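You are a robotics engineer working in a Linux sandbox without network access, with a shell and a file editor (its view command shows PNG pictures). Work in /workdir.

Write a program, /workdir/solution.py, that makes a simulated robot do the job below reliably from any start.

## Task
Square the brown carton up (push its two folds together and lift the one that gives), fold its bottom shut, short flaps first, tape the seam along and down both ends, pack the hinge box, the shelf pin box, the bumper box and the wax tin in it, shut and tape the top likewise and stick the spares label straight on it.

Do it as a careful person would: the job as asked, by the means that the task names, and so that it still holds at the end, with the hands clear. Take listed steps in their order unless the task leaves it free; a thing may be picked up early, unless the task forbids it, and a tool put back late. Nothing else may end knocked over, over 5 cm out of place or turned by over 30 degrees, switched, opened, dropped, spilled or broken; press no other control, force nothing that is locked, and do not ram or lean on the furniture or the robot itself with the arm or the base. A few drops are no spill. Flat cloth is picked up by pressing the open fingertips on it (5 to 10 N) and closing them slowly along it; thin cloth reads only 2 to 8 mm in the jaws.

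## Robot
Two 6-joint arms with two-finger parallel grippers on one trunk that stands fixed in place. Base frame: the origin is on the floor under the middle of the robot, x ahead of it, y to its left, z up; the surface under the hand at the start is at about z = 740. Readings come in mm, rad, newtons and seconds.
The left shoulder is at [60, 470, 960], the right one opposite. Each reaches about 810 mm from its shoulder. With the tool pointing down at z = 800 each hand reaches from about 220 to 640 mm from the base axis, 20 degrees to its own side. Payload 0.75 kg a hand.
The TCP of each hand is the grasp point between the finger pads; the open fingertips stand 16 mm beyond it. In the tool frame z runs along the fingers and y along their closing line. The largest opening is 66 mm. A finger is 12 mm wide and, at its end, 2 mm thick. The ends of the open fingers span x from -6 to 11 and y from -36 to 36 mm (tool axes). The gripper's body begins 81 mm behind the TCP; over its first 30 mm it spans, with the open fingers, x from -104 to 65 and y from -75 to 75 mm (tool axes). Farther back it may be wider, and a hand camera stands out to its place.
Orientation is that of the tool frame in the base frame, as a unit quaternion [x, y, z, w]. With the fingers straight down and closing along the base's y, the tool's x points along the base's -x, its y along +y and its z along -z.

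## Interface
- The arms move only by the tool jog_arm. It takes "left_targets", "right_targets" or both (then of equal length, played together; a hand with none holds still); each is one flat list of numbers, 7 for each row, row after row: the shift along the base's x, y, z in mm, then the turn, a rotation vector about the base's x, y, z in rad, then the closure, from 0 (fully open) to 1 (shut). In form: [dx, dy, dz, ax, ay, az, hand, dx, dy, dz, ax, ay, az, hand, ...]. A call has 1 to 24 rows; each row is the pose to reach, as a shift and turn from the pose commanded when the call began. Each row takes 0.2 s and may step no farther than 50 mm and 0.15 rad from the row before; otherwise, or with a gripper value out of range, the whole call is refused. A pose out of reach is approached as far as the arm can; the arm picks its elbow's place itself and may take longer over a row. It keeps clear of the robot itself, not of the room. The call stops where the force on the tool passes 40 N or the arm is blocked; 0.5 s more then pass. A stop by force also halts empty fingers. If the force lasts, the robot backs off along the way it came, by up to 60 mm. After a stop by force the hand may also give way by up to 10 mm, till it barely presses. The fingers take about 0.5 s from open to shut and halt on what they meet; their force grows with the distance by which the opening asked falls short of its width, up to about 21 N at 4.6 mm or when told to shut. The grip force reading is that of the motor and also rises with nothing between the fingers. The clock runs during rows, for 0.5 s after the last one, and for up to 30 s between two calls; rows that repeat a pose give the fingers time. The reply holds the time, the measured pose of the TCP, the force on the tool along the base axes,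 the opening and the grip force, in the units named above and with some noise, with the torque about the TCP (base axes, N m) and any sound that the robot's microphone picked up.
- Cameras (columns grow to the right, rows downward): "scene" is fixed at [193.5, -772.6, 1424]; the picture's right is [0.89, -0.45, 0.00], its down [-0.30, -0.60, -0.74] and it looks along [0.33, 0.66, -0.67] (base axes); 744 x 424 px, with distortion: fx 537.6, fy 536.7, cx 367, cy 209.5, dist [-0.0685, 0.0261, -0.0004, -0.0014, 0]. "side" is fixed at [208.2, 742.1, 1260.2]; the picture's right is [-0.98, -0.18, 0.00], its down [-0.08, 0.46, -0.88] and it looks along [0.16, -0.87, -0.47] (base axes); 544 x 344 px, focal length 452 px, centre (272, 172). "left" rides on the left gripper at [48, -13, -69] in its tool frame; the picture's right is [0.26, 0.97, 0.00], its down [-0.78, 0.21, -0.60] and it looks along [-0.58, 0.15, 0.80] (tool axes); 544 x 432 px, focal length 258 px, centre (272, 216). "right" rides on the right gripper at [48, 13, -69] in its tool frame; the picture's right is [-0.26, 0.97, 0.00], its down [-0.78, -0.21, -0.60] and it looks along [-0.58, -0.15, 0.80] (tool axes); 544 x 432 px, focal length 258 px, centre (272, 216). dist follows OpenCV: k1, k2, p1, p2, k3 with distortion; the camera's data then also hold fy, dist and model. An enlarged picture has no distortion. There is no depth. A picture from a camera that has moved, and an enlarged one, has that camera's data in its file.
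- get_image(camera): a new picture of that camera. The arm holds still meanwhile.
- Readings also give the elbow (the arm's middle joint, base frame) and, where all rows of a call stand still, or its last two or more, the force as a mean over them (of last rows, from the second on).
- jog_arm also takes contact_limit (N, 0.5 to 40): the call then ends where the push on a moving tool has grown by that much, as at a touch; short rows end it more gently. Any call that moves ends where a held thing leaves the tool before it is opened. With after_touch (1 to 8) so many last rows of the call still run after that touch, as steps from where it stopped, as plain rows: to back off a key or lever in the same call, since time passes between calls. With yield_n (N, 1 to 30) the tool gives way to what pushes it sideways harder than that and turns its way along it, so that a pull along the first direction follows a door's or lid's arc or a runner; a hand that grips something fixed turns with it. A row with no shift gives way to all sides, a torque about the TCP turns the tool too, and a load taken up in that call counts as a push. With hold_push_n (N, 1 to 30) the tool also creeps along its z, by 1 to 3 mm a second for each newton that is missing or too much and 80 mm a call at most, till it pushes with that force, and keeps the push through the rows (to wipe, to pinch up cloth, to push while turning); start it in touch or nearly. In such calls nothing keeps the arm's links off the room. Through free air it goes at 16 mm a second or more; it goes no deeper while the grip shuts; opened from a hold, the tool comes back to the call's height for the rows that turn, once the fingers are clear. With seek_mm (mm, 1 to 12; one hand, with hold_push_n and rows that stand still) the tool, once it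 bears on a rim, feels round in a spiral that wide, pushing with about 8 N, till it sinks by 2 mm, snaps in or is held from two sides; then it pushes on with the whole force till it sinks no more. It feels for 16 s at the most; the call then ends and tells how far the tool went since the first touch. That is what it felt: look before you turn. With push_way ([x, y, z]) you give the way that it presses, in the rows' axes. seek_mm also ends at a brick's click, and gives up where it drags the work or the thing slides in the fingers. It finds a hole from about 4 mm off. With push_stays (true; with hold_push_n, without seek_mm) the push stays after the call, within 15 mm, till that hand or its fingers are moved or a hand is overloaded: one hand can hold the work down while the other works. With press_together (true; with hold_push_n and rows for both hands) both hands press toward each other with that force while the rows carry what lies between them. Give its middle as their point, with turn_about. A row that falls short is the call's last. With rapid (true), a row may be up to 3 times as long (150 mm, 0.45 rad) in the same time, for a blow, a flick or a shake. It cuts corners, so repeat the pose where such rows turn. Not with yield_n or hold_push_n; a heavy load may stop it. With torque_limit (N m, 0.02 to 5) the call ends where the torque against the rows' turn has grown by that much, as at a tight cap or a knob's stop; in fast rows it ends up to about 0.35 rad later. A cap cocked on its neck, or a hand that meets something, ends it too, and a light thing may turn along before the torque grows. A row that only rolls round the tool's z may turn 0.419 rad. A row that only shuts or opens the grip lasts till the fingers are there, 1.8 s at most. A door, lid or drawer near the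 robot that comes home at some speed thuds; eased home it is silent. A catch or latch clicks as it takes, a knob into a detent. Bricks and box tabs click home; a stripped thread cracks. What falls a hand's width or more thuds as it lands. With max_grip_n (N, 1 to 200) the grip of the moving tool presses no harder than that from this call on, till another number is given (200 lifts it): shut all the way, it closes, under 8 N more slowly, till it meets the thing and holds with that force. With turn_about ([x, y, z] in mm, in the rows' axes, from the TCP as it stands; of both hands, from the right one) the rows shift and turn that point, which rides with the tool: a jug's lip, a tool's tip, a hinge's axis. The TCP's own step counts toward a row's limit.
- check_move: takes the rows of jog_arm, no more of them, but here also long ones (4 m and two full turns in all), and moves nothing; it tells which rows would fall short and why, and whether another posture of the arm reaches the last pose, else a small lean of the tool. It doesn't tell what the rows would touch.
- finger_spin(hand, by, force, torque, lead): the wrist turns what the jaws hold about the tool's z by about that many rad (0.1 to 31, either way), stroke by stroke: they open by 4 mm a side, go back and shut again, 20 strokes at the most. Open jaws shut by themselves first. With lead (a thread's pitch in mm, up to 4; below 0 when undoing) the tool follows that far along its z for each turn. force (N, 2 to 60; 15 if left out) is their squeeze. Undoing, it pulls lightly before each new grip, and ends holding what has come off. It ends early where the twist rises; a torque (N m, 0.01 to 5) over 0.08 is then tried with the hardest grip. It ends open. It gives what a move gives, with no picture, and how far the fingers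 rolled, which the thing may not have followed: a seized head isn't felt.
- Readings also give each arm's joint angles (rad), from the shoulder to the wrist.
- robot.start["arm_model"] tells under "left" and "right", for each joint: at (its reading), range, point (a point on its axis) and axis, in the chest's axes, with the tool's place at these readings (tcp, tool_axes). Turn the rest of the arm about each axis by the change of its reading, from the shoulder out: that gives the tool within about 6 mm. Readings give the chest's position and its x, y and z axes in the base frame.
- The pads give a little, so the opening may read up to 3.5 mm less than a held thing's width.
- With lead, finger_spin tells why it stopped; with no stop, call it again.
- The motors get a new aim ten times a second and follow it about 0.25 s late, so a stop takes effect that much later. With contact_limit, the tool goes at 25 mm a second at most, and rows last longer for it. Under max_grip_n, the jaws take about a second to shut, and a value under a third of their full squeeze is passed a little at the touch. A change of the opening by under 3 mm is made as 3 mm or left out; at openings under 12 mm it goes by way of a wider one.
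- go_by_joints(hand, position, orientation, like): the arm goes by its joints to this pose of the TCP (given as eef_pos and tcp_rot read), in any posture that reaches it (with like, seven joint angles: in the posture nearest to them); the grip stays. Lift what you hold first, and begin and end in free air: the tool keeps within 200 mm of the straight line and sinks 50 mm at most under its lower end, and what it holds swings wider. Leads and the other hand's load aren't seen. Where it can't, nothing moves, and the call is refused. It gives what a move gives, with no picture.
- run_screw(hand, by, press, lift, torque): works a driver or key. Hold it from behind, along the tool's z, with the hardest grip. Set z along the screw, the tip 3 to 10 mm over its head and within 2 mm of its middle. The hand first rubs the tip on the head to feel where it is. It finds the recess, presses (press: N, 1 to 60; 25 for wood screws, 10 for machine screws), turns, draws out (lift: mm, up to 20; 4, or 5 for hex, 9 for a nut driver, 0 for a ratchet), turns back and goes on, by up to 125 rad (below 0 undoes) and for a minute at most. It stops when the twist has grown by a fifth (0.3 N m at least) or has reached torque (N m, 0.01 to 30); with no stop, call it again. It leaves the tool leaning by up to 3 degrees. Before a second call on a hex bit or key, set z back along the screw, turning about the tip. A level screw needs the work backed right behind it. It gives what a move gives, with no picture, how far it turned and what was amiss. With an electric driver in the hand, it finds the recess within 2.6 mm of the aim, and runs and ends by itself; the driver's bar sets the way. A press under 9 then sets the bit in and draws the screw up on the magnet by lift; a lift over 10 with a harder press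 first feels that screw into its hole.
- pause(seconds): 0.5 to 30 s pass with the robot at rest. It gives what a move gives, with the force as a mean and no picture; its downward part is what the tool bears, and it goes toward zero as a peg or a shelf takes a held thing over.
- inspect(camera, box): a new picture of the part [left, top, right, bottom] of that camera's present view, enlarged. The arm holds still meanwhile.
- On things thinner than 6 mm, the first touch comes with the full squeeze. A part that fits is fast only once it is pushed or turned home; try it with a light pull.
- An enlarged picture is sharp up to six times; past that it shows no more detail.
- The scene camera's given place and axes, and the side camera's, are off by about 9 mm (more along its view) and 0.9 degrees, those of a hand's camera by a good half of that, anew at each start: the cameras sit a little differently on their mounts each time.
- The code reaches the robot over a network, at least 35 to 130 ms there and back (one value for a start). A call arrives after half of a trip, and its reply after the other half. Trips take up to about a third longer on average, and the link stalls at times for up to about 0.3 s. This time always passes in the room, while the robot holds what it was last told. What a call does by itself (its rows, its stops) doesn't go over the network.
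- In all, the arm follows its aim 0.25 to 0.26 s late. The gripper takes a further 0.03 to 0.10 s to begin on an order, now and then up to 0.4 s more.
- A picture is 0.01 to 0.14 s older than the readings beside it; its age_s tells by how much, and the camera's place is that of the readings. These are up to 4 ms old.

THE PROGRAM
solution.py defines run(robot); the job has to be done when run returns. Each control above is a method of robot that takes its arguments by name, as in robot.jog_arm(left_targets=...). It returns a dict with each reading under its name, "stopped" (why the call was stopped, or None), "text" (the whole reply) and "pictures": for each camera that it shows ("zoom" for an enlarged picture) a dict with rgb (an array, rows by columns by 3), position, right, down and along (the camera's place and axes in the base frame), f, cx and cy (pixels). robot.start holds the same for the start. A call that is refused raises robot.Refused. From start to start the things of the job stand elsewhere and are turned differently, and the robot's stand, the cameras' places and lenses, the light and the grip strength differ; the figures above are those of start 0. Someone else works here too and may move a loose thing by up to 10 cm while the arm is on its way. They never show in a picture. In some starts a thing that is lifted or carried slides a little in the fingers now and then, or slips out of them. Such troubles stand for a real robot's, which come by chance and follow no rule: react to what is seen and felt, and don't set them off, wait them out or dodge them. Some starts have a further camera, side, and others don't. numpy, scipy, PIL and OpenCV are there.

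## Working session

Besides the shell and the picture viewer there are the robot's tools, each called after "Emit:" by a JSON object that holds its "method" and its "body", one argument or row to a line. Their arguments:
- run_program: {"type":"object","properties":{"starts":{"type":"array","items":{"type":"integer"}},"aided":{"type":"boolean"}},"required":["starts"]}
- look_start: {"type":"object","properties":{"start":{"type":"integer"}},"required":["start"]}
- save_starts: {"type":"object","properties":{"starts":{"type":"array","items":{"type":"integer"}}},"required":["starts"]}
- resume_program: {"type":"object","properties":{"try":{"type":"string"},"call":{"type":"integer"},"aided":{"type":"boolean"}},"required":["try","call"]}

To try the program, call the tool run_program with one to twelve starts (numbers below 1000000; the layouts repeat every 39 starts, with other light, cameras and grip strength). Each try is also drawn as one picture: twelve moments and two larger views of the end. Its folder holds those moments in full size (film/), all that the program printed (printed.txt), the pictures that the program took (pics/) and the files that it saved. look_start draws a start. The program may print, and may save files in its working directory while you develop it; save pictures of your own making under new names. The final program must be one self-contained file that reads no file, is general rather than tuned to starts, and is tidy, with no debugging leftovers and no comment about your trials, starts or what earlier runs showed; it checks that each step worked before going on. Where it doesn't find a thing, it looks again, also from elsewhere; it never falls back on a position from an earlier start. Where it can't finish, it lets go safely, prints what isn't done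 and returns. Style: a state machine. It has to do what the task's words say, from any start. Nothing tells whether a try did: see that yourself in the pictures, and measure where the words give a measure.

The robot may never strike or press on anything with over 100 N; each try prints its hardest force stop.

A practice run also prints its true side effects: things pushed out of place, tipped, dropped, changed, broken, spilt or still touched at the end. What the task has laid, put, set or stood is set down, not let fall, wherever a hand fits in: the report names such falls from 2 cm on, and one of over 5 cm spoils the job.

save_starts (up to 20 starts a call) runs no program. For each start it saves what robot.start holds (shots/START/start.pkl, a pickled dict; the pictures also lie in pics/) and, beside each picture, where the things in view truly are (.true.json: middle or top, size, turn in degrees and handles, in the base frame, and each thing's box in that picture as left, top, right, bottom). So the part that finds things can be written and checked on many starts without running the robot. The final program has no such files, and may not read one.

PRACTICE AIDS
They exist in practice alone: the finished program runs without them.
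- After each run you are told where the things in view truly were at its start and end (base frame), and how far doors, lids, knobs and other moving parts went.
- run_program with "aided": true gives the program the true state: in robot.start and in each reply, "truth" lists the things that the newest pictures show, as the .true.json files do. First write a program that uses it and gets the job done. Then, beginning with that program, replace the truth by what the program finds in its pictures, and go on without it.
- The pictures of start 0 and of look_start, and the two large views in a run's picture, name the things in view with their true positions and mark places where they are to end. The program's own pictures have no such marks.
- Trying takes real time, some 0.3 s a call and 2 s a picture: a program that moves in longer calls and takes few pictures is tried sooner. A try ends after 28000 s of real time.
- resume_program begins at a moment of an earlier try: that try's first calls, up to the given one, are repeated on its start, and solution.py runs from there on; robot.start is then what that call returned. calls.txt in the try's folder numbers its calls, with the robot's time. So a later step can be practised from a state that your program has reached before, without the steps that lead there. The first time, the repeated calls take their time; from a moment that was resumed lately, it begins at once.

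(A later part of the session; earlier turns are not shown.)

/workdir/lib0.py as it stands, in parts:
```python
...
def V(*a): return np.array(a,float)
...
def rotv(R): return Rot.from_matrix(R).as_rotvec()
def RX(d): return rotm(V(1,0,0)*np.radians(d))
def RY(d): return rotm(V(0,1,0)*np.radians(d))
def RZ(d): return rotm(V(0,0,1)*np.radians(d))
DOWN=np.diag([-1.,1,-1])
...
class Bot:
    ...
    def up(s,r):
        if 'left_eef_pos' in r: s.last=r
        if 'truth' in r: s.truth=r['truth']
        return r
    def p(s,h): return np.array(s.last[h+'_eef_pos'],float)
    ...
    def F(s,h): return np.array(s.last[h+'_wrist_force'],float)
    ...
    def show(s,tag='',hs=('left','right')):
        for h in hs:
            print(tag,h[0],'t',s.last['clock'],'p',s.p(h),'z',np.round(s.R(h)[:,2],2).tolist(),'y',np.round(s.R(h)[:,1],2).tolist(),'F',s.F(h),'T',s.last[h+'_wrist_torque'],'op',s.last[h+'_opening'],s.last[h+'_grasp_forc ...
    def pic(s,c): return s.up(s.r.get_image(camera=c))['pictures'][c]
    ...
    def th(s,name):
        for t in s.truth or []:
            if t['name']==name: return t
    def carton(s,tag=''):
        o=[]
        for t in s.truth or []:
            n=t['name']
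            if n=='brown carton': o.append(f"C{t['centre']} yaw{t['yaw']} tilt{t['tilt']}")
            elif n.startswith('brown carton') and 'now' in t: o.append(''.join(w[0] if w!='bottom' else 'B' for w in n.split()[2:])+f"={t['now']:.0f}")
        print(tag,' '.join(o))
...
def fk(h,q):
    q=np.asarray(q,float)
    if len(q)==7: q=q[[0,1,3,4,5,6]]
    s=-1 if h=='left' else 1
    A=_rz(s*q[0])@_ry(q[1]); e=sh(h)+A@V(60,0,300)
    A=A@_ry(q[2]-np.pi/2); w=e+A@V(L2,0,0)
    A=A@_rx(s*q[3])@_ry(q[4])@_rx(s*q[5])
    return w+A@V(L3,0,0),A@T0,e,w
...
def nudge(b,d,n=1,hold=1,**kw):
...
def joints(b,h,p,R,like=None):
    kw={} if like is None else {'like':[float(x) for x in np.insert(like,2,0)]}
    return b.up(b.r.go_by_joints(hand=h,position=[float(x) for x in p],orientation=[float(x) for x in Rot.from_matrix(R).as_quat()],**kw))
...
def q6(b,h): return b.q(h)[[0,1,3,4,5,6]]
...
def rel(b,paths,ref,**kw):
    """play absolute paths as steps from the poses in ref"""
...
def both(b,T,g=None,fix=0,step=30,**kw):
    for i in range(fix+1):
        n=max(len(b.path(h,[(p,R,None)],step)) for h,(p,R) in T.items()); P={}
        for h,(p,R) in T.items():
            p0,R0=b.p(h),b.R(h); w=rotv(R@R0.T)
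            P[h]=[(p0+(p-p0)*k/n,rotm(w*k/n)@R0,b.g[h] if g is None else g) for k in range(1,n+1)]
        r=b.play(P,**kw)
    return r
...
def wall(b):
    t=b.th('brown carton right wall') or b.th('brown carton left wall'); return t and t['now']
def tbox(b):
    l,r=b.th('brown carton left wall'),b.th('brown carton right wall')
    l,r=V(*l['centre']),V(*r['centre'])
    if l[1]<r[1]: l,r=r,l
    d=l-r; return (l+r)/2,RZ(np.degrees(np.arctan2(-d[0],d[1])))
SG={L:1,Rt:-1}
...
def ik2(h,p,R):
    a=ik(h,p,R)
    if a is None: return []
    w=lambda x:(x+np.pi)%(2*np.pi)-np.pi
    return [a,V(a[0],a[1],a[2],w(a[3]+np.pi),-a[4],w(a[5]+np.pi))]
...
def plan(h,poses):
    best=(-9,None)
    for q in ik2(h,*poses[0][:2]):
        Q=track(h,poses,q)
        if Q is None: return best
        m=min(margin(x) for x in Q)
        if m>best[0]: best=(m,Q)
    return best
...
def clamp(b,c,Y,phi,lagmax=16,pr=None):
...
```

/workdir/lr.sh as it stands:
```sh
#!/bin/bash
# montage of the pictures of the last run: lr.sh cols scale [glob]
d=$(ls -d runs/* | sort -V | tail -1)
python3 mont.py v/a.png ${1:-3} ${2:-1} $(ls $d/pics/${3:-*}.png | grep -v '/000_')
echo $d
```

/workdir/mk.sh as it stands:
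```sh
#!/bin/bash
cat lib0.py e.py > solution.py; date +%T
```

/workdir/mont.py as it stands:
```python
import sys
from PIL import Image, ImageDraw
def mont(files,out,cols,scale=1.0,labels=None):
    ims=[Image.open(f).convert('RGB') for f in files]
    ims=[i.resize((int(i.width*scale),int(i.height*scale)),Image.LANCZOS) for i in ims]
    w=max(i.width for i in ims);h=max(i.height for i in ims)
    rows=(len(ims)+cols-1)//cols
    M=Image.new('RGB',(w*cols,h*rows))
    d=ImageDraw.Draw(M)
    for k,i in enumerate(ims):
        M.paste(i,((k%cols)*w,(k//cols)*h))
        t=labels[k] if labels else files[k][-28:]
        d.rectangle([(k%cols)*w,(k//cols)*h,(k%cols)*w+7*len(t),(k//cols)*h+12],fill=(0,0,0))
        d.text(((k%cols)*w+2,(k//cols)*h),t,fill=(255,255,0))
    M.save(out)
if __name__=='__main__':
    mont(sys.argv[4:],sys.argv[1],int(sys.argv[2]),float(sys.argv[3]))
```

```bash
cd /workdir && cat >> lib0.py <<'E'
def side(h,beta): return RX(-SG[h]*beta)@RZ(-SG[h]*90)@DOWN
def cpose(h,c,Y,phi,out,beta=58):
    R=Y@RY(phi)@side(h,beta); return c+Y@V(0,SG[h]*(122+out),0)-R@V(7,0,16),R
E
cat > e.py <<'E'
def run(robot):
    b=Bot(robot,{L:.2,Rt:.2})
    def pr(t):
        print(t,[ (b.p(h)+b.R(h)@V(7,0,16)).round(0).tolist() for h in SG],[float(b.F(h)[1]) for h in SG],[(b.th('brown carton %s wall'%h) or {}).get('centre') for h in SG],wall(b),[(b.th('brown carton %s bottom flap'%h) or {}).get('centre') for h in (L,)])
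    c,Y=tbox(b); c=c+Y@V(0,0,0); G=.5
    both(b,{h:(b.p(h)+V(0,SG[h]*10,120 if h==L else 0),b.R(h)) for h in SG},G)
    c2=V(385,-110,876)
    way=[(c,Y,-45),(c+V(-10,10,60),Y,-30),((c+c2)/2*V(1,1,0)+V(0,0,935),Y,-5),(c2+V(0,0,50),RZ(0),25),(c2+V(0,0,25),RZ(0),45)]
    for h in SG:
        m,Q=plan(h,[cpose(h,*w,0) for w in way]); p,R=cpose(h,c,Y,-45,50)
        joints(b,h,p+V(0,0,60),R,Q[0])
    b.show()
    both(b,{h:cpose(h,c,Y,-45,25) for h in SG},fix=1); pr('at')
    clamp(b,c,Y,-45,pr=None); pr('cl')
    for a,e in zip(way,way[1:]):
        P={h:[cpose(h,a[0]+(e[0]-a[0])*k/8,e[1],a[2]+(e[2]-a[2])*k/8,0)+(G,) for k in range(1,9)] for h in SG}
        rel(b,P,{h:cpose(h,*a,0) for h in SG}); pr(e[2])
    for i in range(3): nudge(b,{h:(V(0,0,-10),V(0,0,0)) for h in SG},2,0); pr('dn')
    nudge(b,{h:(V(0,SG[h]*60,0),V(0,0,0)) for h in SG},5,0); pr('rel'); b.carton()
    b.pic('scene'); b.pic('side')
E
./mk.sh
```

```text
06:55:20
```

Emit:
{"method": "resume_program", "body": {
  "try": "028_start0",
  "call": 36,
  "aided": true
}}

```text
start 0: the program crashed; ended at 42 s after 2 calls; force stops 0; side effects: none; picture: runs/034_start0/film.png
truly, at the start (base frame, mm): brown carton middle [460.0, -98.0, 742.0], turned -90.0 degrees; hinge box middle [367.0, 90.0, 760.0], turned -70.0 degrees; brown carton inside top [415.0, -98.0, 828.0], turned -90.0 degrees; shelf pin box middle [328.0, 222.0, 755.0], turned 138.0 degrees; bumper box middle [453.0, 215.0, 752.0], turned 140.0 degrees; wax tin middle [465.0, 92.0, 757.0], turned -99.0 degrees; spares label middle [605.0, 142.0, 815.0], turned -90.0 degrees; brown carton back bottom flap middle [366.0, -268.0, 752.0], turned to 0.0 degrees (shut 90.0, open 0.0); brown carton front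 bottom flap middle [366.0, -98.0, 742.0], turned to 0.0 degrees (shut 90.0, open 0.0); brown carton back wall middle [460.0, -268.0, 752.0], turned to 178.0 degrees (shut 90.0, open 0.0); brown carton left bottom flap middle [370.0, -63.0, 749.0], turned to 0.0 degrees (shut 90.0, open 0.0); brown carton right bottom flap middle [370.0, -303.0, 745.0], turned to -0.0 degrees (shut 90.0, open 0.0); brown carton left wall middle [460.0, -63.0, 749.0], turned to 2.0 degrees (shut 90.0, open 0.0); brown carton right wall middle [460.0, -303.0, 745.0], turned to 2.0 degrees (shut 90.0, open 0.0); brown carton back top flap middle [554.0, -268.0, 752.0], turned to 0.0 degrees (shut 90.0, open 0.0); brown carton front top flap middle [554.0, -98.0, 742.0], turned to 0.0 degrees (shut 90.0, open 0.0)
truly, at the end (base frame, mm): brown carton middle [465.0, -210.0, 742.0], turned -90.0 degrees; hinge box middle [356.0, 86.0, 760.0], turned -80.0 degrees; shelf pin box middle [328.0, 222.0, 755.0], turned 138.0 degrees; bumper box middle [453.0, 215.0, 752.0], turned 140.0 degrees; wax tin middle [465.0, 92.0, 757.0], turned -99.0 degrees; spares label middle [605.0, 142.0, 815.0], turned -90.0 degrees; brown carton left wall middle [466.0, -92.0, 829.0], turned to 87.3 degrees (shut 90.0, open 0.0); brown carton right wall middle [463.0, -336.0, 829.0], turned to 87.3 degrees (shut 90.0, open 0.0); brown carton left bottom flap middle [376.0, -91.0, 829.0], turned to -0.1 degrees (shut 90.0, open 0.0); brown carton back wall middle [464.0, -218.0, 915.0], turned to 92.7 degrees (shut 90.0, open 0.0); brown carton right bottom flap middle [374.0, -335.0, 828.0], turned to 0.0 degrees (shut 90.0, open 0.0); brown carton right top flap middle [553.0, -337.0, 828.0], turned to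 0.0 degrees (shut 90.0, open 0.0); brown carton left top flap middle [555.0, -93.0, 829.0], turned to -0.1 degrees (shut 90.0, open 0.0); brown carton back bottom flap middle [371.0, -217.0, 915.0], turned to 0.1 degrees (shut 90.0, open 0.0); brown carton back top flap middle [558.0, -219.0, 915.0], turned to 0.1 degrees (shut 90.0, open 0.0); label feeder middle [631.0, 142.0, 777.0], turned -90.0 degrees
truly, parts that move: brown carton back bottom flap turns from 90 (shut) to 0 (open) degrees: 0 at the start, 0 to 0.1 on the way, 0.1 at the end; brown carton front bottom flap turns from 90 (shut) to 0 (open) degrees: 0 at the start, 0 to 0 on the way, 0 at the end; brown carton back wall turns from 90 (shut) to 0 (open) degrees: 178 at the start, 92.7 to 178 on the way, 92.7 at the end; brown carton left bottom flap turns from 90 (shut) to 0 (open) degrees: 0 at the start, -0.1 to 0 on the way, -0.1 at the end; brown carton right bottom flap turns from 90 (shut) to 0 (open) degrees: -0 at the start, -0 to -0 on the way, 0 at the end; brown carton left wall turns from 90 (shut) to 0 (open) degrees: 2 at the start, 2 to 87.3 on the way, 87.3 at the end; brown carton right wall turns from 90 (shut) to 0 (open) degrees: 2 at the start, 2 to 87.3 on the way, 87.3 at the end; brown carton back top flap turns from 90 (shut) to 0 (open) degrees: 0 at the start, 0 to 0.1 on the way, 0.1 at the end
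Traceback (most recent call last):
  File "solution.py", line 246, in run
    joints(b,h,p+V(0,0,60),R,Q[0])
    ~~~~~~^^^^^^^^^^^^^^^^^^^^^^^^
  File "solution.py", line 140, in joints
    return b.up(b.r.go_by_joints(hand=h,position=[float(x) for x in p],orientation=[float(x) for x in Rot.from_matrix(R).as_quat()],**kw))
                ~~~~~~~~~~~~~~~~^^^^^^^^^^^^^^^^^^^^^^^^^^^^^^^^^^^^^^^^^^^^^^^^^^^^^^^^^^^^^^^^^^^^^^^^^^^^^^^^^^^^^^^^^^^^^^^^^^^^^^^^^
Refused: it found no way there; nothing moved
```

```bash
cd /workdir && cat >> lib0.py <<'E'
def qrows(h,q0,q1,g,mm=45,rad=.14):
    n=1
    while True:
        P=[fk(h,q0+(q1-q0)*i/n)[:2] for i in range(n+1)]
        if np.abs(q1-q0).max()/n<.25 and all(np.linalg.norm(a[0]-c[0])<mm and np.linalg.norm(rotv(a[1]@c[1].T))<rad for a,c in zip(P,P[1:])): break
        n+=1
    return [(a,c,g) for a,c in P[1:]]
def qgo(b,T,**kw):
    ref={h:fk(h,q6(b,h))[:2] for h in T}
    return rel(b,{h:qrows(h,q6(b,h),T[h],b.g[h]) for h in T},ref,**kw)
E
cat > e.py <<'E'
def run(robot):
    b=Bot(robot,{L:.2,Rt:.2}); np.set_printoptions(precision=2)
    both(b,{h:(b.p(h)+V(0,SG[h]*10,150),b.R(h)) for h in SG},.5)
    def pr(t): print(t,*[q6(b,h) for h in SG],b.last['clock'])
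    pr('0')
    for q4,qq in ((0,0),(-.9,-.2),(-1.7,-.2),(1,1)):
        for q5 in (.5,-.5):
            qgo(b,{L:V(.3,0,1.6,q4,q5,qq),Rt:V(.1,0,1.6,q4,q5,qq)}); pr((q4,q5,qq))
        qgo(b,{L:V(.3,0,1.6,0,.6,0),Rt:V(.1,0,1.6,0,.6,0)}); pr('back')
E
./mk.sh
```

```text
06:56:35
```

Emit:
{"method": "resume_program", "body": {
  "try": "028_start0",
  "call": 36,
  "aided": true
}}

```text
start 0: the program ran to its end; ended at 72 s after 13 calls; force stops 0; side effects: none; picture: runs/035_start0/film.png
truly, at the start (base frame, mm): brown carton middle [460.0, -98.0, 742.0], turned -90.0 degrees; hinge box middle [367.0, 90.0, 760.0], turned -70.0 degrees; brown carton inside top [415.0, -98.0, 828.0], turned -90.0 degrees; shelf pin box middle [328.0, 222.0, 755.0], turned 138.0 degrees; bumper box middle [453.0, 215.0, 752.0], turned 140.0 degrees; wax tin middle [465.0, 92.0, 757.0], turned -99.0 degrees; spares label middle [605.0, 142.0, 815.0], turned -90.0 degrees; brown carton back bottom flap middle [366.0, -268.0, 752.0], turned to 0.0 degrees (shut 90.0, open 0.0); brown carton front bottom flap middle [366.0, -98.0, 742.0], turned to 0.0 degrees (shut 90.0, open 0.0); brown carton back wall middle [460.0, -268.0, 752.0], turned to 178.0 degrees (shut 90.0, open 0.0); brown carton left bottom flap middle [370.0, -63.0, 749.0], turned to 0.0 degrees (shut 90.0, open 0.0); brown carton right bottom flap middle [370.0, -303.0, 745.0], turned to -0.0 degrees (shut 90.0, open 0.0); brown carton left wall middle [460.0, -63.0, 749.0], turned to 2.0 degrees (shut 90.0, open 0.0); brown carton right wall middle [460.0, -303.0, 745.0], turned to 2.0 degrees (shut 90.0, open 0.0); brown carton back top flap middle [554.0, -268.0, 752.0], turned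 to 0.0 degrees (shut 90.0, open 0.0); brown carton front top flap middle [554.0, -98.0, 742.0], turned to 0.0 degrees (shut 90.0, open 0.0)
truly, at the end (base frame, mm): brown carton middle [465.0, -210.0, 742.0], turned -90.0 degrees; hinge box middle [356.0, 86.0, 760.0], turned -80.0 degrees; shelf pin box middle [328.0, 222.0, 755.0], turned 138.0 degrees; bumper box middle [453.0, 215.0, 752.0], turned 140.0 degrees; wax tin middle [465.0, 92.0, 757.0], turned -99.0 degrees; spares label middle [605.0, 142.0, 815.0], turned -90.0 degrees; brown carton back top flap middle [558.0, -219.0, 915.0], turned to 0.1 degrees (shut 90.0, open 0.0); brown carton back wall middle [464.0, -218.0, 915.0], turned to 92.7 degrees (shut 90.0, open 0.0); brown carton right top flap middle [553.0, -337.0, 828.0], turned to 0.0 degrees (shut 90.0, open 0.0)
truly, parts that move: brown carton back bottom flap turns from 90 (shut) to 0 (open) degrees: 0 at the start, 0 to 0.1 on the way, 0.1 at the end; brown carton front bottom flap turns from 90 (shut) to 0 (open) degrees: 0 at the start, 0 to 0.1 on the way, 0.1 at the end; brown carton back wall turns from 90 (shut) to 0 (open) degrees: 178 at the start, 92.7 to 178 on the way, 92.7 at the end; brown carton left bottom flap turns from 90 (shut) to 0 (open) degrees: 0 at the start, -0.1 to 0 on the way, -0.1 at the end; brown carton right bottom flap turns from 90 (shut) to 0 (open) degrees: -0 at the start, -0 to -0 on the way, 0 at the end; brown carton left wall turns from 90 (shut) to 0 (open) degrees: 2 at the start, 2 to 87.3 on the way, 87.3 at the end; brown carton right wall turns from 90 (shut) to 0 (open) degrees: 2 at the start, 2 to 87.3 on the way, 87.3 at the end; brown carton back top flap turns from 90 (shut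) to 0 (open) degrees: 0 at the start, 0 to 0.1 on the way, 0.1 at the end
0 [0.71 0.67 1.2  0.49 1.02 2.06] [-0.02  0.13  1.29  0.59  1.69  1.57] 42.3
(0, 0.5, 0) [ 0.28  0.06  1.45  0.1   0.66 -0.09] [ 0.08  0.03  1.56  0.08  0.56 -0.08] 46.5
(0, -0.5, 0) [ 0.28  0.03  1.54  0.02 -0.07 -0.04] [ 0.1   0.02  1.58 -0.15  0.02  0.15] 48.2
back [ 0.3  -0.01  1.6   0.    0.6   0.01] [ 0.09 -0.01  1.6   0.01  0.6  -0.01] 49.8
(-0.9, 0.5, -0.2) [ 0.29 -0.02  1.6  -0.8   0.5  -0.29] [ 0.09 -0.01  1.6  -0.83  0.5  -0.27] 52.2
(-0.9, -0.5, -0.2) [ 0.3   0.01  1.59 -0.89 -0.49 -0.21] [ 0.1   0.01  1.58 -0.9  -0.5  -0.19] 54.3
back [ 0.3   0.01  1.59 -0.24 -0.02 -0.38] [ 0.11  0.01  1.59 -0.37 -0.02 -0.25] 56.1
(-1.7, 0.5, -0.2) [ 0.3   0.01  1.59 -0.26 -0.   -0.42] [ 0.1   0.01  1.59 -0.42  0.03 -0.32] 56.9
(-1.7, -0.5, -0.2) [ 0.29  0.01  1.59 -1.74 -0.53 -0.15] [ 0.09  0.01  1.59 -1.71 -0.54 -0.18] 59.7
back [ 0.31  0.01  1.56 -0.07  0.68  0.04] [ 0.1   0.01  1.56 -0.06  0.68  0.03] 63.5
(1, 0.5, 1) [0.33 0.01 1.56 0.81 0.5  1.21] [0.12 0.01 1.56 0.81 0.51 1.19] 67.1
(1, -0.5, 1) [ 0.3   0.01  1.57  0.99 -0.49  1.  ] [ 0.1   0.01  1.58  1.   -0.5   0.99] 69.2
back [ 0.3   0.01  1.59  0.21 -0.02  0.89] [ 0.1   0.01  1.59  0.17 -0.03  0.97] 71.6
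```

```bash
cd /workdir && cat > e.py <<'E'
def run(robot):
    b=Bot(robot,{L:.2,Rt:.2}); np.set_printoptions(precision=2)
    both(b,{h:(b.p(h)+V(0,SG[h]*10,150),b.R(h)) for h in SG},.5)
    def pr(t): print(t,*[q6(b,h) for h in SG],b.last['clock'])
    def Q(a,c,d): return {L:V(.3,0,1.6,a,c,d),Rt:V(.1,0,1.6,a,c,d)}
    qgo(b,Q(0,.5,0)); qgo(b,Q(0,.5,0)); r=qgo(b,Q(0,-.5,0)); print(r['text'][:300]); pr('a')
    qgo(b,Q(0,.5,0))
    for q4,qq in ((0,0),(-.9,-.2),(-1.7,-.2)):
        qgo(b,Q(q4,.4,qq)); qgo(b,Q(q4,.2,qq)); pr('pre')
        for q5 in (-.2,.2):
            a={}
            for h in SG:
                q=q6(b,h); q1=q.copy(); q1[4]=q[4]+np.sign(q5)*.42; (p0,R0),(p,R)=fk(h,q)[:2],fk(h,q1)[:2]
                a[h+'_targets']=[float(x) for x in (*(p-p0),*rotv(R@R0.T),.5)]*2
            b.up(robot.jog_arm(rapid=True,**a)); pr((q4,q5,qq))
    for h in SG:
        for q in (Q(-.9,-.5,0),Q(0,1,0),Q(-1.7,-1.2,1.),Q(0,1,0)):
            try: joints(b,h,*fk(h,q[h])[:2],q[h]); pr('gj')
            except robot.Refused as e: print(e)
E
./mk.sh
```

```text
06:57:31
```

Emit:
{"method": "resume_program", "body": {
  "try": "028_start0",
  "call": 36
}}

```text
start 0: the program ran to its end; ended at 88 s after 25 calls; force stops 0; side effects: none; picture: runs/036_start0/film.png
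truly, at the start (base frame, mm): brown carton middle [460.0, -98.0, 742.0], turned -90.0 degrees; hinge box middle [367.0, 90.0, 760.0], turned -70.0 degrees; brown carton inside top [415.0, -98.0, 828.0], turned -90.0 degrees; shelf pin box middle [328.0, 222.0, 755.0], turned 138.0 degrees; bumper box middle [453.0, 215.0, 752.0], turned 140.0 degrees; wax tin middle [465.0, 92.0, 757.0], turned -99.0 degrees; spares label middle [605.0, 142.0, 815.0], turned -90.0 degrees; brown carton back bottom flap middle [366.0, -268.0, 752.0], turned to 0.0 degrees (shut 90.0, open 0.0); brown carton front bottom flap middle [366.0, -98.0, 742.0], turned to 0.0 degrees (shut 90.0, open 0.0); brown carton back wall middle [460.0, -268.0, 752.0], turned to 178.0 degrees (shut 90.0, open 0.0); brown carton left bottom flap middle [370.0, -63.0, 749.0], turned to 0.0 degrees (shut 90.0, open 0.0); brown carton right bottom flap middle [370.0, -303.0, 745.0], turned to -0.0 degrees (shut 90.0, open 0.0); brown carton left wall middle [460.0, -63.0, 749.0], turned to 2.0 degrees (shut 90.0, open 0.0); brown carton right wall middle [460.0, -303.0, 745.0], turned to 2.0 degrees (shut 90.0, open 0.0); brown carton back top flap middle [554.0, -268.0, 752.0], turned to 0.0 degrees (shut 90.0, open 0.0); brown carton front top flap middle [554.0, -98.0, 742.0], turned to 0.0 degrees (shut 90.0, open 0.0)
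truly, at the end (base frame, mm): brown carton middle [465.0, -210.0, 742.0], turned -90.0 degrees; hinge box middle [356.0, 86.0, 760.0], turned -80.0 degrees; shelf pin box middle [328.0, 222.0, 755.0], turned 138.0 degrees; bumper box middle [453.0, 215.0, 752.0], turned 140.0 degrees; wax tin middle [465.0, 92.0, 757.0], turned -99.0 degrees; spares label middle [605.0, 142.0, 815.0], turned -90.0 degrees; brown carton back top flap middle [558.0, -219.0, 915.0], turned to 0.1 degrees (shut 90.0, open 0.0); brown carton back wall middle [464.0, -218.0, 915.0], turned to 92.7 degrees (shut 90.0, open 0.0); brown carton right top flap middle [553.0, -337.0, 828.0], turned to 0.0 degrees (shut 90.0, open 0.0); brown carton right wall middle [463.0, -336.0, 829.0], turned to 87.3 degrees (shut 90.0, open 0.0); brown carton back bottom flap middle [371.0, -217.0, 915.0], turned to 0.1 degrees (shut 90.0, open 0.0); brown carton right bottom flap middle [374.0, -335.0, 828.0], turned to 0.0 degrees (shut 90.0, open 0.0); red tape gun middle [475.0, -528.0, 769.0], turned 10.0 degrees; label feeder middle [631.0, 142.0, 777.0], turned -90.0 degrees; packing tape roll middle [770.0, 312.0, 764.0], turned 90.0 degrees; brown carton left top flap middle [555.0, -93.0, 829.0], turned to -0.1 degrees (shut 90.0, open 0.0)
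truly, parts that move: brown carton back bottom flap turns from 90 (shut) to 0 (open) degrees: 0 at the start, 0 to 0.1 on the way, 0.1 at the end; brown carton front bottom flap turns from 90 (shut) to 0 (open) degrees: 0 at the start, 0 to 0.1 on the way, 0.1 at the end; brown carton back wall turns from 90 (shut) to 0 (open) degrees: 178 at the start, 92.7 to 178 on the way, 92.7 at the end; brown carton left bottom flap turns from 90 (shut) to 0 (open) degrees: 0 at the start, -0.1 to 0 on the way, -0.1 at the end; brown carton right bottom flap turns from 90 (shut) to 0 (open) degrees: -0 at the start, -0 to -0 on the way, 0 at the end; brown carton left wall turns from 90 (shut) to 0 (open) degrees: 2 at the start, 2 to 87.3 on the way, 87.3 at the end; brown carton right wall turns from 90 (shut) to 0 (open) degrees: 2 at the start, 2 to 87.3 on the way, 87.3 at the end; brown carton back top flap turns from 90 (shut) to 0 (open) degrees: 0 at the start, 0 to 0.1 on the way, 0.1 at the end
clock: 49.6
left_eef_pos: [574.1, 311.5, 1344.9]
left_tcp_rot: [0.075, 0.513, -0.129, 0.845]
left_wrist_force: [-4.3, 3.0, -1.8]
left_wrist_torque: [-0.01, 0.1, -0.05]
left_opening: 32.9
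left_grasp_force: 0.1
left_joint angles: [0.3, 0.005, 0.0, 1.59, 0.01, -0.503, -0.005]
left_elbow: [118.2, 451.8,
a [ 0.3   0.01  1.59  0.01 -0.5  -0.01] [ 0.1   0.01  1.58  0.01 -0.49 -0.01] 49.6
pre [ 0.3  -0.    1.59 -0.02  0.21  0.02] [ 0.1  -0.01  1.6  -0.    0.2  -0.  ] 53.8
(0, -0.2, 0) [ 0.3   0.01  1.58 -0.04 -0.23  0.04] [ 0.1   0.01  1.58  0.01 -0.23 -0.01] 54.9
(0, 0.2, 0) [ 0.3   0.01  1.58 -0.04  0.19  0.04] [ 0.1   0.01  1.58  0.03  0.2  -0.03] 55.8
pre [ 0.29 -0.    1.6  -0.92  0.2  -0.18] [ 0.1   0.    1.6  -0.86  0.21 -0.24] 59.3
(-0.9, -0.2, -0.2) [ 0.3  -0.    1.6  -0.91 -0.21 -0.19] [ 0.1   0.    1.59 -0.89 -0.21 -0.21] 60.2
(-0.9, 0.2, -0.2) [ 0.3  -0.01  1.61 -0.94  0.21 -0.16] [ 0.09  0.    1.59 -0.91  0.2  -0.2 ] 61.6
pre [ 0.29 -0.01  1.61 -1.68  0.21 -0.21] [ 0.1   0.    1.6  -1.71  0.21 -0.2 ] 64.4
(-1.7, -0.2, -0.2) [ 0.29 -0.    1.6  -1.69 -0.21 -0.2 ] [ 0.1  -0.01  1.61 -1.72 -0.21 -0.18] 65.5
(-1.7, 0.2, -0.2) [ 0.29  0.    1.58 -1.65  0.2  -0.25] [ 0.11 -0.01  1.61 -1.73  0.2  -0.17] 66.7
gj [ 0.3   0.01  1.6  -0.92 -0.49  0.  ] [ 0.11 -0.01  1.61 -1.74  0.2  -0.17] 68.3
gj [ 0.3   0.02  1.62 -0.    0.99  0.  ] [ 0.11 -0.01  1.61 -1.74  0.2  -0.17] 70.7
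gj [ 0.31  0.01  1.62 -1.7  -1.19  0.99] [ 0.11 -0.01  1.61 -1.74  0.2  -0.17] 74.0
gj [ 0.3   0.02  1.62 -0.    0.99  0.01] [ 0.11 -0.01  1.61 -1.74  0.2  -0.17] 77.2
gj [0.3  0.02 1.62 0.   0.99 0.01] [ 0.11  0.    1.61 -0.92 -0.49  0.  ] 78.9
gj [0.3  0.02 1.62 0.   1.   0.01] [ 0.11  0.01  1.61 -0.    1.   -0.  ] 81.3
gj [0.3  0.02 1.62 0.   1.   0.01] [ 0.11  0.01  1.6  -1.7  -1.19  0.99] 84.5
gj [0.3  0.02 1.62 0.   1.   0.01] [ 0.1   0.01  1.6  -0.    1.   -0.  ] 87.7
```

```bash
cd /workdir && cat >> lib0.py <<'E'
def qmove(b,h,q1):
    for i in range(3):
        q0=q6(b,h)
        if q0[4]*q1[4]<0:
            k=q0[4]/(q0[4]-q1[4]); qa=q0+(q1-q0)*k; s=np.sign(q0[4]); qa[4]=.21*s
            qgo(b,{h:qa}); q=q6(b,h); qb=q.copy(); qb[4]-=s*.42; (p0,R0),(p,R)=fk(h,q)[:2],fk(h,qb)[:2]
            b.up(b.r.jog_arm(rapid=True,**{h+'_targets':[float(x) for x in (*(p-p0),*rotv(R@R0.T),b.g[h])]*2}))
        qgo(b,{h:q1})
        if np.abs(q6(b,h)-q1).max()<.3: return
    print('qmove failed',q6(b,h),q1)
E
cat > e.py <<'E'
def run(robot):
    b=Bot(robot,{L:.2,Rt:.2})
    def pr(t):
        print(t,[ (b.p(h)+b.R(h)@V(7,0,16)).round(0).tolist() for h in SG],[float(b.F(h)[1]) for h in SG],[(b.th('brown carton %s wall'%h) or {}).get('centre') for h in SG],wall(b),[(b.th('brown carton %s bottom flap'%h) or {}).get('centre') for h in (L,)])
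    c,Y=tbox(b); c=c+Y@V(0,0,0); G=.5
    both(b,{h:(b.p(h)+V(0,SG[h]*10,150 if h==L else 30),b.R(h)) for h in SG},G)
    c2=V(385,-110,876)
    way=[(c,Y,-45),(c+V(-10,10,60),Y,-30),((c+c2)/2*V(1,1,0)+V(0,0,935),Y,-5),(c2+V(0,0,50),RZ(0),25),(c2+V(0,0,25),RZ(0),45)]
    for h in SG:
        m,Q=plan(h,[cpose(h,*w,0) for w in way]); p,R=cpose(h,c,Y,-45,50)
        qmove(b,h,min(ik2(h,p+V(0,0,120),R),key=lambda q:np.abs(q-Q[0]).sum()))
    b.show()
    both(b,{h:cpose(h,c,Y,-45,25) for h in SG},fix=1); pr('at')
    clamp(b,c,Y,-45,pr=None); pr('cl')
    for a,e in zip(way,way[1:]):
        P={h:[cpose(h,a[0]+(e[0]-a[0])*k/8,e[1],a[2]+(e[2]-a[2])*k/8,0)+(G,) for k in range(1,9)] for h in SG}
        rel(b,P,{h:cpose(h,*a,0) for h in SG}); pr(e[2])
    for i in range(3): nudge(b,{h:(V(0,0,-10),V(0,0,0)) for h in SG},2,0); pr('dn')
    nudge(b,{h:(V(0,SG[h]*60,0),V(0,0,0)) for h in SG},5,0); pr('rel'); b.carton()
    b.pic('scene'); b.pic('side')
E
./mk.sh
```

```text
06:58:41
```

Emit:
{"method": "resume_program", "body": {
  "try": "028_start0",
  "call": 36,
  "aided": true
}}

```text
start 0: the program ran to its end; ended at 77 s after 23 calls; force stops 1, the hardest at 40 N; side effects: spares back is still touched; picture: runs/037_start0/film.png
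truly, at the start (base frame, mm): brown carton middle [460.0, -98.0, 742.0], turned -90.0 degrees; hinge box middle [367.0, 90.0, 760.0], turned -70.0 degrees; brown carton inside top [415.0, -98.0, 828.0], turned -90.0 degrees; shelf pin box middle [328.0, 222.0, 755.0], turned 138.0 degrees; bumper box middle [453.0, 215.0, 752.0], turned 140.0 degrees; wax tin middle [465.0, 92.0, 757.0], turned -99.0 degrees; spares label middle [605.0, 142.0, 815.0], turned -90.0 degrees; brown carton back bottom flap middle [366.0, -268.0, 752.0], turned to 0.0 degrees (shut 90.0, open 0.0); brown carton front bottom flap middle [366.0, -98.0, 742.0], turned to 0.0 degrees (shut 90.0, open 0.0); brown carton back wall middle [460.0, -268.0, 752.0], turned to 178.0 degrees (shut 90.0, open 0.0); brown carton left bottom flap middle [370.0, -63.0, 749.0], turned to 0.0 degrees (shut 90.0, open 0.0); brown carton right bottom flap middle [370.0, -303.0, 745.0], turned to -0.0 degrees (shut 90.0, open 0.0); brown carton left wall middle [460.0, -63.0, 749.0], turned to 2.0 degrees (shut 90.0, open 0.0); brown carton right wall middle [460.0, -303.0, 745.0], turned to 2.0 degrees (shut 90.0, open 0.0); brown carton back top flap middle [554.0, -268.0, 752.0], turned to 0.0 degrees (shut 90.0, open 0.0); brown carton front top flap middle [554.0, -98.0, 742.0], turned to 0.0 degrees (shut 90.0, open 0.0)
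truly, at the end (base frame, mm): brown carton middle [465.0, -179.0, 742.0], turned -94.0 degrees; hinge box middle [356.0, 86.0, 760.0], turned -80.0 degrees; shelf pin box middle [328.0, 222.0, 755.0], turned 138.0 degrees; bumper box middle [453.0, 215.0, 752.0], turned 140.0 degrees; wax tin middle [465.0, 92.0, 757.0], turned -99.0 degrees; spares label middle [605.0, 142.0, 815.0], turned -90.0 degrees; brown carton back bottom flap middle [365.0, -260.0, 890.0], turned to 1.5 degrees (shut 90.0, open 0.0); brown carton back wall middle [458.0, -267.0, 891.0], turned to 121.3 degrees (shut 90.0, open 0.0); brown carton right bottom flap middle [363.0, -337.0, 816.0], turned to 0.8 degrees (shut 90.0, open 0.0); brown carton right wall middle [453.0, -344.0, 815.0], turned to 58.7 degrees (shut 90.0, open 0.0); brown carton back top flap middle [552.0, -274.0, 891.0], turned to 0.1 degrees (shut 90.0, open 0.0); brown carton left bottom flap middle [381.0, -95.0, 817.0], turned to -0.0 degrees (shut 90.0, open 0.0); brown carton right top flap middle [542.0, -351.0, 815.0], turned to 0.0 degrees (shut 90.0, open 0.0); brown carton left wall middle [471.0, -102.0, 817.0], turned to 58.7 degrees (shut 90.0, open 0.0); brown carton front bottom flap middle [372.0, -172.0, 743.0], turned to 1.2 degrees (shut 90.0, open 0.0); brown carton left top flap middle [561.0, -108.0, 817.0], turned to -0.1 degrees (shut 90.0, open 0.0)
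truly, parts that move: brown carton back bottom flap turns from 90 (shut) to 0 (open) degrees: 0 at the start, 0 to 2 on the way, 1.5 at the end; brown carton front bottom flap turns from 90 (shut) to 0 (open) degrees: 0 at the start, 0 to 1.3 on the way, 1.2 at the end; brown carton back wall turns from 90 (shut) to 0 (open) degrees: 178 at the start, 86.2 to 178 on the way, 121.3 at the end; brown carton left bottom flap turns from 90 (shut) to 0 (open) degrees: 0 at the start, -0.1 to 0 on the way, -0 at the end; brown carton right bottom flap turns from 90 (shut) to 0 (open) degrees: -0 at the start, -0 to 0.8 on the way, 0.8 at the end; brown carton left wall turns from 90 (shut) to 0 (open) degrees: 2 at the start, 2 to 93.8 on the way, 58.7 at the end; brown carton right wall turns from 90 (shut) to 0 (open) degrees: 2 at the start, 2 to 93.8 on the way, 58.7 at the end; brown carton back top flap turns from 90 (shut) to 0 (open) degrees: 0 at the start, 0 to 0.1 on the way, 0.1 at the end
 l t 57.8 p [457.1 -31.1 961.4] z [0.33, -0.86, -0.38] y [0.73, -0.02, 0.69] F [ 3.5 -3.6 -3.1] T [0.04, -0.04, 0.05] op 32.9 0.0 q [0.78, 0.54, 0.0, 1.55, -1.33, -0.4, 0.31]
 r t 57.8 p [ 454.6 -396.2  968.9] z [0.36, 0.86, -0.36] y [-0.71, 0.0, -0.71] F [ 0.6 -0.2  1.6] T [0.01, 0.02, -0.17] op 33.1 0.1 q [-0.3, 0.19, 0.0, 2.12, -1.78, -1.25, 0.03]
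at [[467.0, -67.0, 827.0], [462.0, -362.0, 827.0]] [5.0, -0.3] [[466.0, -92.0, 829.0], [463.0, -336.0, 829.0]] 87.3 [[376.0, -91.0, 829.0]]
cl [[471.0, -74.0, 826.0], [465.0, -356.0, 828.0]] [10.7, -5.3] [[466.0, -90.0, 829.0], [463.0, -334.0, 829.0]] 87.8 [[376.0, -89.0, 829.0]]
-30 [[456.0, -68.0, 868.0], [451.0, -343.0, 883.0]] [3.0, -2.6] [[468.0, -86.0, 828.0], [457.0, -329.0, 829.0]] 93.8 [[378.0, -82.0, 828.0]]
-5 [[420.0, -37.0, 926.0], [420.0, -294.0, 929.0]] [-4.6, -0.7] [[459.0, -78.0, 828.0], [447.0, -322.0, 829.0]] 92.9 [[369.0, -74.0, 828.0]]
25 [[381.0, 13.0, 924.0], [384.0, -242.0, 930.0]] [-3.9, -1.7] [[457.0, -90.0, 829.0], [446.0, -334.0, 829.0]] 84.8 [[367.0, -86.0, 828.0]]
STOP stopped in row 8 (right hand): the force on the tool passed its limit at 40 N (the reading
45 [[377.0, 16.0, 904.0], [391.0, -234.0, 940.0]] [-1.7, 0.3] [[459.0, -86.0, 829.0], [448.0, -329.0, 829.0]] 88.0 [[369.0, -81.0, 830.0]]
dn [[378.0, 17.0, 902.0], [391.0, -234.0, 939.0]] [-0.1, -0.1] [[460.0, -85.0, 829.0], [448.0, -329.0, 829.0]] 88.3 [[370.0, -81.0, 830.0]]
dn [[378.0, 16.0, 893.0], [392.0, -232.0, 939.0]] [-0.4, -0.9] [[460.0, -84.0, 830.0], [449.0, -327.0, 830.0]] 89.2 [[370.0, -80.0, 831.0]]
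dn [[378.0, 17.0, 882.0], [392.0, -228.0, 939.0]] [1.3, -0.6] [[460.0, -81.0, 829.0], [449.0, -325.0, 829.0]] 90.9 [[370.0, -77.0, 831.0]]
rel [[374.0, 73.0, 872.0], [391.0, -292.0, 914.0]] [-4.1, 0.8] [[471.0, -102.0, 817.0], [453.0, -344.0, 815.0]] 58.7 [[381.0, -95.0, 817.0]]
 C[465.0, -179.0, 742.0] yaw-94.0 tilt0 bBf=2 bw=121 rBf=1 rw=59 btf=0 lBf=-0 rtf=0 lw=59 fBf=1 ltf=-0
```

```bash
cd /workdir && cat > e.py <<'E'
def carry(b,mid,rows,F):
    t=[float(x) for r in rows for x in (*r[0],*r[1],b.g[L])]
    r=b.up(b.r.jog_arm(left_targets=t,right_targets=t,hold_push_n=F,press_together=True,turn_about=[float(x) for x in mid-b.p(Rt)]))
    if r['stopped']: print('STOP',r['stopped'][:150])
    return r
def run(robot):
    b=Bot(robot,{L:.5,Rt:.5})
    def pr(t):
        print(t,b.last['clock'],[ (b.p(h)+b.R(h)@V(7,0,16)).round(0).tolist() for h in SG],[float(b.F(h)[1]) for h in SG],[(b.th('brown carton %s wall'%h) or {}).get('centre') for h in SG],wall(b),[(b.th('brown carton %s bottom flap'%h) or {}).get('centre') for h in (L,)])
    Z=V(0,0,0); mid=lambda:sum(b.p(h)+b.R(h)@V(7,0,16) for h in SG)/2
    pr(0)
    r=carry(b,mid(),[(Z,Z)]*10,5); pr('cl'); print(r['text'][-300:])
    r=carry(b,mid(),[(Z,Z)]*5,5); pr('cl')
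    r=carry(b,mid(),[(V(-2,2,10)*k,V(0,.04,0)*k) for k in range(1,9)],5); pr('up')
    r=carry(b,mid(),[(V(-4,6,2)*k,V(0,.08,0)*k) for k in range(1,9)],5); pr('up')
    r=carry(b,mid(),[(V(-4,6,-2)*k,V(0,.076,0)*k) for k in range(1,9)],5); pr('up')
    b.pic('scene'); b.pic('side')
E
./mk.sh; cat runs/037_start0/calls.txt | tail -24
```

```text
07:00:14
36 40.5 s jog_arm
37 42.3 s jog_arm
38 46.9 s jog_arm
39 47.8 s jog_arm
40 49.8 s jog_arm
41 53.4 s jog_arm
42 54.4 s jog_arm
43 57.8 s jog_arm
44 59.3 s jog_arm
45 60.1 s jog_arm
46 60.9 s jog_arm
47 61.6 s jog_arm
48 62.4 s jog_arm
49 63.4 s jog_arm
50 65.5 s jog_arm
51 67.7 s jog_arm
52 70.0 s jog_arm
53 72.4 s jog_arm
54 73.3 s jog_arm
55 74.3 s jog_arm
56 75.3 s jog_arm
57 76.8 s jog_arm
58 76.9 s get_image
59 77.0 s get_image
```

Emit:
{"method": "resume_program", "body": {
  "try": "037_start0",
  "call": 45,
  "aided": true
}}

```text
start 0: the program ran to its end; ended at 71 s after 7 calls; force stops 0; side effects: spares back is still touched; picture: runs/038_start0/film.png
truly, at the start (base frame, mm): brown carton middle [460.0, -98.0, 742.0], turned -90.0 degrees; hinge box middle [367.0, 90.0, 760.0], turned -70.0 degrees; brown carton inside top [415.0, -98.0, 828.0], turned -90.0 degrees; shelf pin box middle [328.0, 222.0, 755.0], turned 138.0 degrees; bumper box middle [453.0, 215.0, 752.0], turned 140.0 degrees; wax tin middle [465.0, 92.0, 757.0], turned -99.0 degrees; spares label middle [605.0, 142.0, 815.0], turned -90.0 degrees; brown carton back bottom flap middle [366.0, -268.0, 752.0], turned to 0.0 degrees (shut 90.0, open 0.0); brown carton front bottom flap middle [366.0, -98.0, 742.0], turned to 0.0 degrees (shut 90.0, open 0.0); brown carton back wall middle [460.0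, -268.0, 752.0], turned to 178.0 degrees (shut 90.0, open 0.0); brown carton left bottom flap middle [370.0, -63.0, 749.0], turned to 0.0 degrees (shut 90.0, open 0.0); brown carton right bottom flap middle [370.0, -303.0, 745.0], turned to -0.0 degrees (shut 90.0, open 0.0); brown carton left wall middle [460.0, -63.0, 749.0], turned to 2.0 degrees (shut 90.0, open 0.0); brown carton right wall middle [460.0, -303.0, 745.0], turned to 2.0 degrees (shut 90.0, open 0.0); brown carton back top flap middle [554.0, -268.0, 752.0], turned to 0.0 degrees (shut 90.0, open 0.0); brown carton front top flap middle [554.0, -98.0, 742.0], turned to 0.0 degrees (shut 90.0, open 0.0)
truly, at the end (base frame, mm): brown carton middle [436.0, -249.0, 742.0], turned -95.0 degrees; hinge box middle [356.0, 86.0, 760.0], turned -80.0 degrees; shelf pin box middle [328.0, 222.0, 755.0], turned 138.0 degrees; bumper box middle [453.0, 215.0, 752.0], turned 140.0 degrees; wax tin middle [465.0, 92.0, 757.0], turned -99.0 degrees; spares label middle [605.0, 142.0, 815.0], turned -90.0 degrees; brown carton back bottom flap middle [350.0, -144.0, 885.0], turned to 0.2 degrees (shut 90.0, open 0.0); brown carton back wall middle [444.0, -152.0, 885.0], turned to 55.5 degrees (shut 90.0, open 0.0); brown carton left wall middle [450.0, -79.0, 813.0], turned to 124.5 degrees (shut 90.0, open 0.0); brown carton left bottom flap middle [361.0, -72.0, 813.0], turned to -0.1 degrees (shut 90.0, open 0.0); brown carton back top flap middle [537.0, -161.0, 885.0], turned to 0.2 degrees (shut 90.0, open 0.0); brown carton right bottom flap middle [340.0, -314.0, 815.0], turned to 0.0 degrees (shut 90.0, open 0.0); brown carton right wall middle [429.0, -321.0, 815.0], turned to 124.5 degrees (shut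 90.0, open 0.0); brown carton left top flap middle [540.0, -87.0, 813.0], turned to -0.1 degrees (shut 90.0, open 0.0); brown carton front bottom flap middle [342.0, -240.0, 742.0], turned to 0.7 degrees (shut 90.0, open 0.0); brown carton right top flap middle [519.0, -329.0, 815.0], turned to 0.0 degrees (shut 90.0, open 0.0)
truly, parts that move: brown carton back bottom flap turns from 90 (shut) to 0 (open) degrees: 0 at the start, 0 to 0.2 on the way, 0.2 at the end; brown carton front bottom flap turns from 90 (shut) to 0 (open) degrees: 0 at the start, 0 to 0.7 on the way, 0.7 at the end; brown carton back wall turns from 90 (shut) to 0 (open) degrees: 178 at the start, 55.5 to 178 on the way, 55.5 at the end; brown carton left bottom flap turns from 90 (shut) to 0 (open) degrees: 0 at the start, -0.1 to 0 on the way, -0.1 at the end; brown carton right bottom flap turns from 90 (shut) to 0 (open) degrees: -0 at the start, -0 to -0 on the way, 0 at the end; brown carton left wall turns from 90 (shut) to 0 (open) degrees: 2 at the start, 2 to 124.5 on the way, 124.5 at the end; brown carton right wall turns from 90 (shut) to 0 (open) degrees: 2 at the start, 2 to 124.5 on the way, 124.5 at the end; brown carton back top flap turns from 90 (shut) to 0 (open) degrees: 0 at the start, 0 to 0.2 on the way, 0.2 at the end
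0 60.1 [[467.0, -67.0, 827.0], [462.0, -361.0, 827.0]] [4.8, -1.7] [[466.0, -92.0, 829.0], [463.0, -336.0, 829.0]] 87.3 [[376.0, -91.0, 829.0]]
cl 62.7 [[475.0, -75.0, 824.0], [467.0, -356.0, 827.0]] [10.2, -6.4] [[466.0, -91.0, 829.0], [464.0, -335.0, 829.0]] 88.2 [[376.0, -90.0, 829.0]]
ight_elbow: [258.8, -509.1, 1189.1]
left joints allow a turn about the tool's z of: [2.793, -3.316]
right joints allow a turn about the tool's z of: [3.491, -2.618]
chest position: [0.1, -0.1, 960.0]
chest axes: [[1.0, 0.0, 0.0], [0.0, 1.0, 0.0], [0.0, 0.0, 1.0]]
stops so far: 1, the hardest at 42 N
cl 64.2 [[476.0, -75.0, 824.0], [468.0, -356.0, 827.0]] [10.4, -6.3] [[466.0, -91.0, 829.0], [462.0, -335.0, 829.0]] 89.1 [[376.0, -89.0, 829.0]]
up 66.5 [[461.0, -71.0, 884.0], [446.0, -326.0, 900.0]] [1.5, -1.5] [[483.0, -95.0, 863.0], [452.0, -333.0, 826.0]] 113.7 [[393.0, -83.0, 863.0]]
up 68.7 [[428.0, -46.0, 913.0], [421.0, -259.0, 926.0]] [3.8, -0.8] [[462.0, -103.0, 828.0], [437.0, -346.0, 828.0]] 98.4 [[372.0, -94.0, 828.0]]
up 70.8 [[403.0, -21.0, 904.0], [397.0, -191.0, 911.0]] [1.1, -2.2] [[450.0, -80.0, 813.0], [429.0, -322.0, 815.0]] 124.4 [[361.0, -72.0, 813.0]]
```

```bash
cd /workdir && cat > e.py <<'E'
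def run(robot):
    b=Bot(robot,{L:.5,Rt:.5})
    b.pic('scene'); b.pic('side'); b.pic(L); b.pic(Rt); b.show()
E
./mk.sh
```

```text
07:01:24
```

Emit:
{"method": "resume_program", "body": {
  "try": "038_start0",
  "call": 47
}}

```text
start 0: the program ran to its end; ended at 65 s after 4 calls; force stops 0; side effects: spares right is still touched; spares left is still touched; picture: runs/039_start0/film.png
truly, at the start (base frame, mm): brown carton middle [460.0, -98.0, 742.0], turned -90.0 degrees; hinge box middle [367.0, 90.0, 760.0], turned -70.0 degrees; brown carton inside top [415.0, -98.0, 828.0], turned -90.0 degrees; shelf pin box middle [328.0, 222.0, 755.0], turned 138.0 degrees; bumper box middle [453.0, 215.0, 752.0], turned 140.0 degrees; wax tin middle [465.0, 92.0, 757.0], turned -99.0 degrees; spares label middle [605.0, 142.0, 815.0], turned -90.0 degrees; brown carton back bottom flap middle [366.0, -268.0, 752.0], turned to 0.0 degrees (shut 90.0, open 0.0); brown carton front bottom flap middle [366.0, -98.0, 742.0], turned to 0.0 degrees (shut 90.0, open 0.0); brown carton back wall middle [460.0, -268.0, 752.0], turned to 178.0 degrees (shut 90.0, open 0.0); brown carton left bottom flap middle [370.0, -63.0, 749.0], turned to 0.0 degrees (shut 90.0, open 0.0); brown carton right bottom flap middle [370.0, -303.0, 745.0], turned to -0.0 degrees (shut 90.0, open 0.0); brown carton left wall middle [460.0, -63.0, 749.0], turned to 2.0 degrees (shut 90.0, open 0.0); brown carton right wall middle [460.0, -303.0, 745.0], turned to 2.0 degrees (shut 90.0, open 0.0); brown carton back top flap middle [554.0, -268.0, 752.0], turned to 0.0 degrees (shut 90.0, open 0.0); brown carton front top flap middle [554.0, -98.0, 742.0],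 turned to 0.0 degrees (shut 90.0, open 0.0)
truly, at the end (base frame, mm): brown carton middle [464.0, -211.0, 742.0], turned -91.0 degrees; hinge box middle [356.0, 86.0, 760.0], turned -80.0 degrees; shelf pin box middle [328.0, 222.0, 755.0], turned 138.0 degrees; bumper box middle [453.0, 215.0, 752.0], turned 140.0 degrees; wax tin middle [465.0, 92.0, 757.0], turned -99.0 degrees; spares label middle [605.0, 142.0, 815.0], turned -90.0 degrees; brown carton left wall middle [466.0, -91.0, 829.0], turned to 89.1 degrees (shut 90.0, open 0.0); brown carton right wall middle [462.0, -335.0, 829.0], turned to 89.1 degrees (shut 90.0, open 0.0); brown carton right bottom flap middle [372.0, -333.0, 828.0], turned to 0.0 degrees (shut 90.0, open 0.0); brown carton left bottom flap middle [376.0, -89.0, 829.0], turned to -0.1 degrees (shut 90.0, open 0.0); brown carton left top flap middle [556.0, -93.0, 829.0], turned to -0.1 degrees (shut 90.0, open 0.0); brown carton right top flap middle [551.0, -336.0, 828.0], turned to 0.0 degrees (shut 90.0, open 0.0); brown carton back wall middle [464.0, -214.0, 915.0], turned to 90.9 degrees (shut 90.0, open 0.0); brown carton back bottom flap middle [370.0, -212.0, 915.0], turned to 0.1 degrees (shut 90.0, open 0.0); brown carton front bottom flap middle [370.0, -210.0, 742.0], turned to 0.1 degrees (shut 90.0, open 0.0); red tape gun middle [475.0, -528.0, 769.0], turned 10.0 degrees
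truly, parts that move: brown carton back bottom flap turns from 90 (shut) to 0 (open) degrees: 0 at the start, 0 to 0.1 on the way, 0.1 at the end; brown carton front bottom flap turns from 90 (shut) to 0 (open) degrees: 0 at the start, 0 to 0.1 on the way, 0.1 at the end; brown carton back wall turns from 90 (shut) to 0 (open) degrees: 178 at the start, 90.9 to 178 on the way, 90.9 at the end; brown carton left bottom flap turns from 90 (shut) to 0 (open) degrees: 0 at the start, -0.1 to 0 on the way, -0.1 at the end; brown carton right bottom flap turns from 90 (shut) to 0 (open) degrees: -0 at the start, -0 to -0 on the way, 0 at the end; brown carton left wall turns from 90 (shut) to 0 (open) degrees: 2 at the start, 2 to 89.1 on the way, 89.1 at the end; brown carton right wall turns from 90 (shut) to 0 (open) degrees: 2 at the start, 2 to 89.1 on the way, 89.1 at the end; brown carton back top flap turns from 90 (shut) to 0 (open) degrees: 0 at the start, 0 to 0 on the way, 0 at the end
 l t 64.2 p [465.8 -65.3 834.1] z [0.38, -0.85, -0.37] y [0.71, 0.0, 0.71] F [-3.8 10.6  2.7] T [-0.06, -0.08, -0.01] op 32.9 0.0 q [0.84, 0.87, 0.0, 1.42, -0.75, -0.43, -0.28]
 r t 64.2 p [ 457.2 -365.4  836.7] z [0.41, 0.83, -0.38] y [-0.71, 0.03, -0.7] F [ 1.  -5.8 -0.1] T [0.17, 0.05, 0.0] op 32.9 0.2 q [-0.19, 0.53, 0.0, 2.21, -1.48, -1.11, -0.44]
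```

```bash
cd /workdir && ./lr.sh 2 1.2
```

```text
runs/039_start0
```

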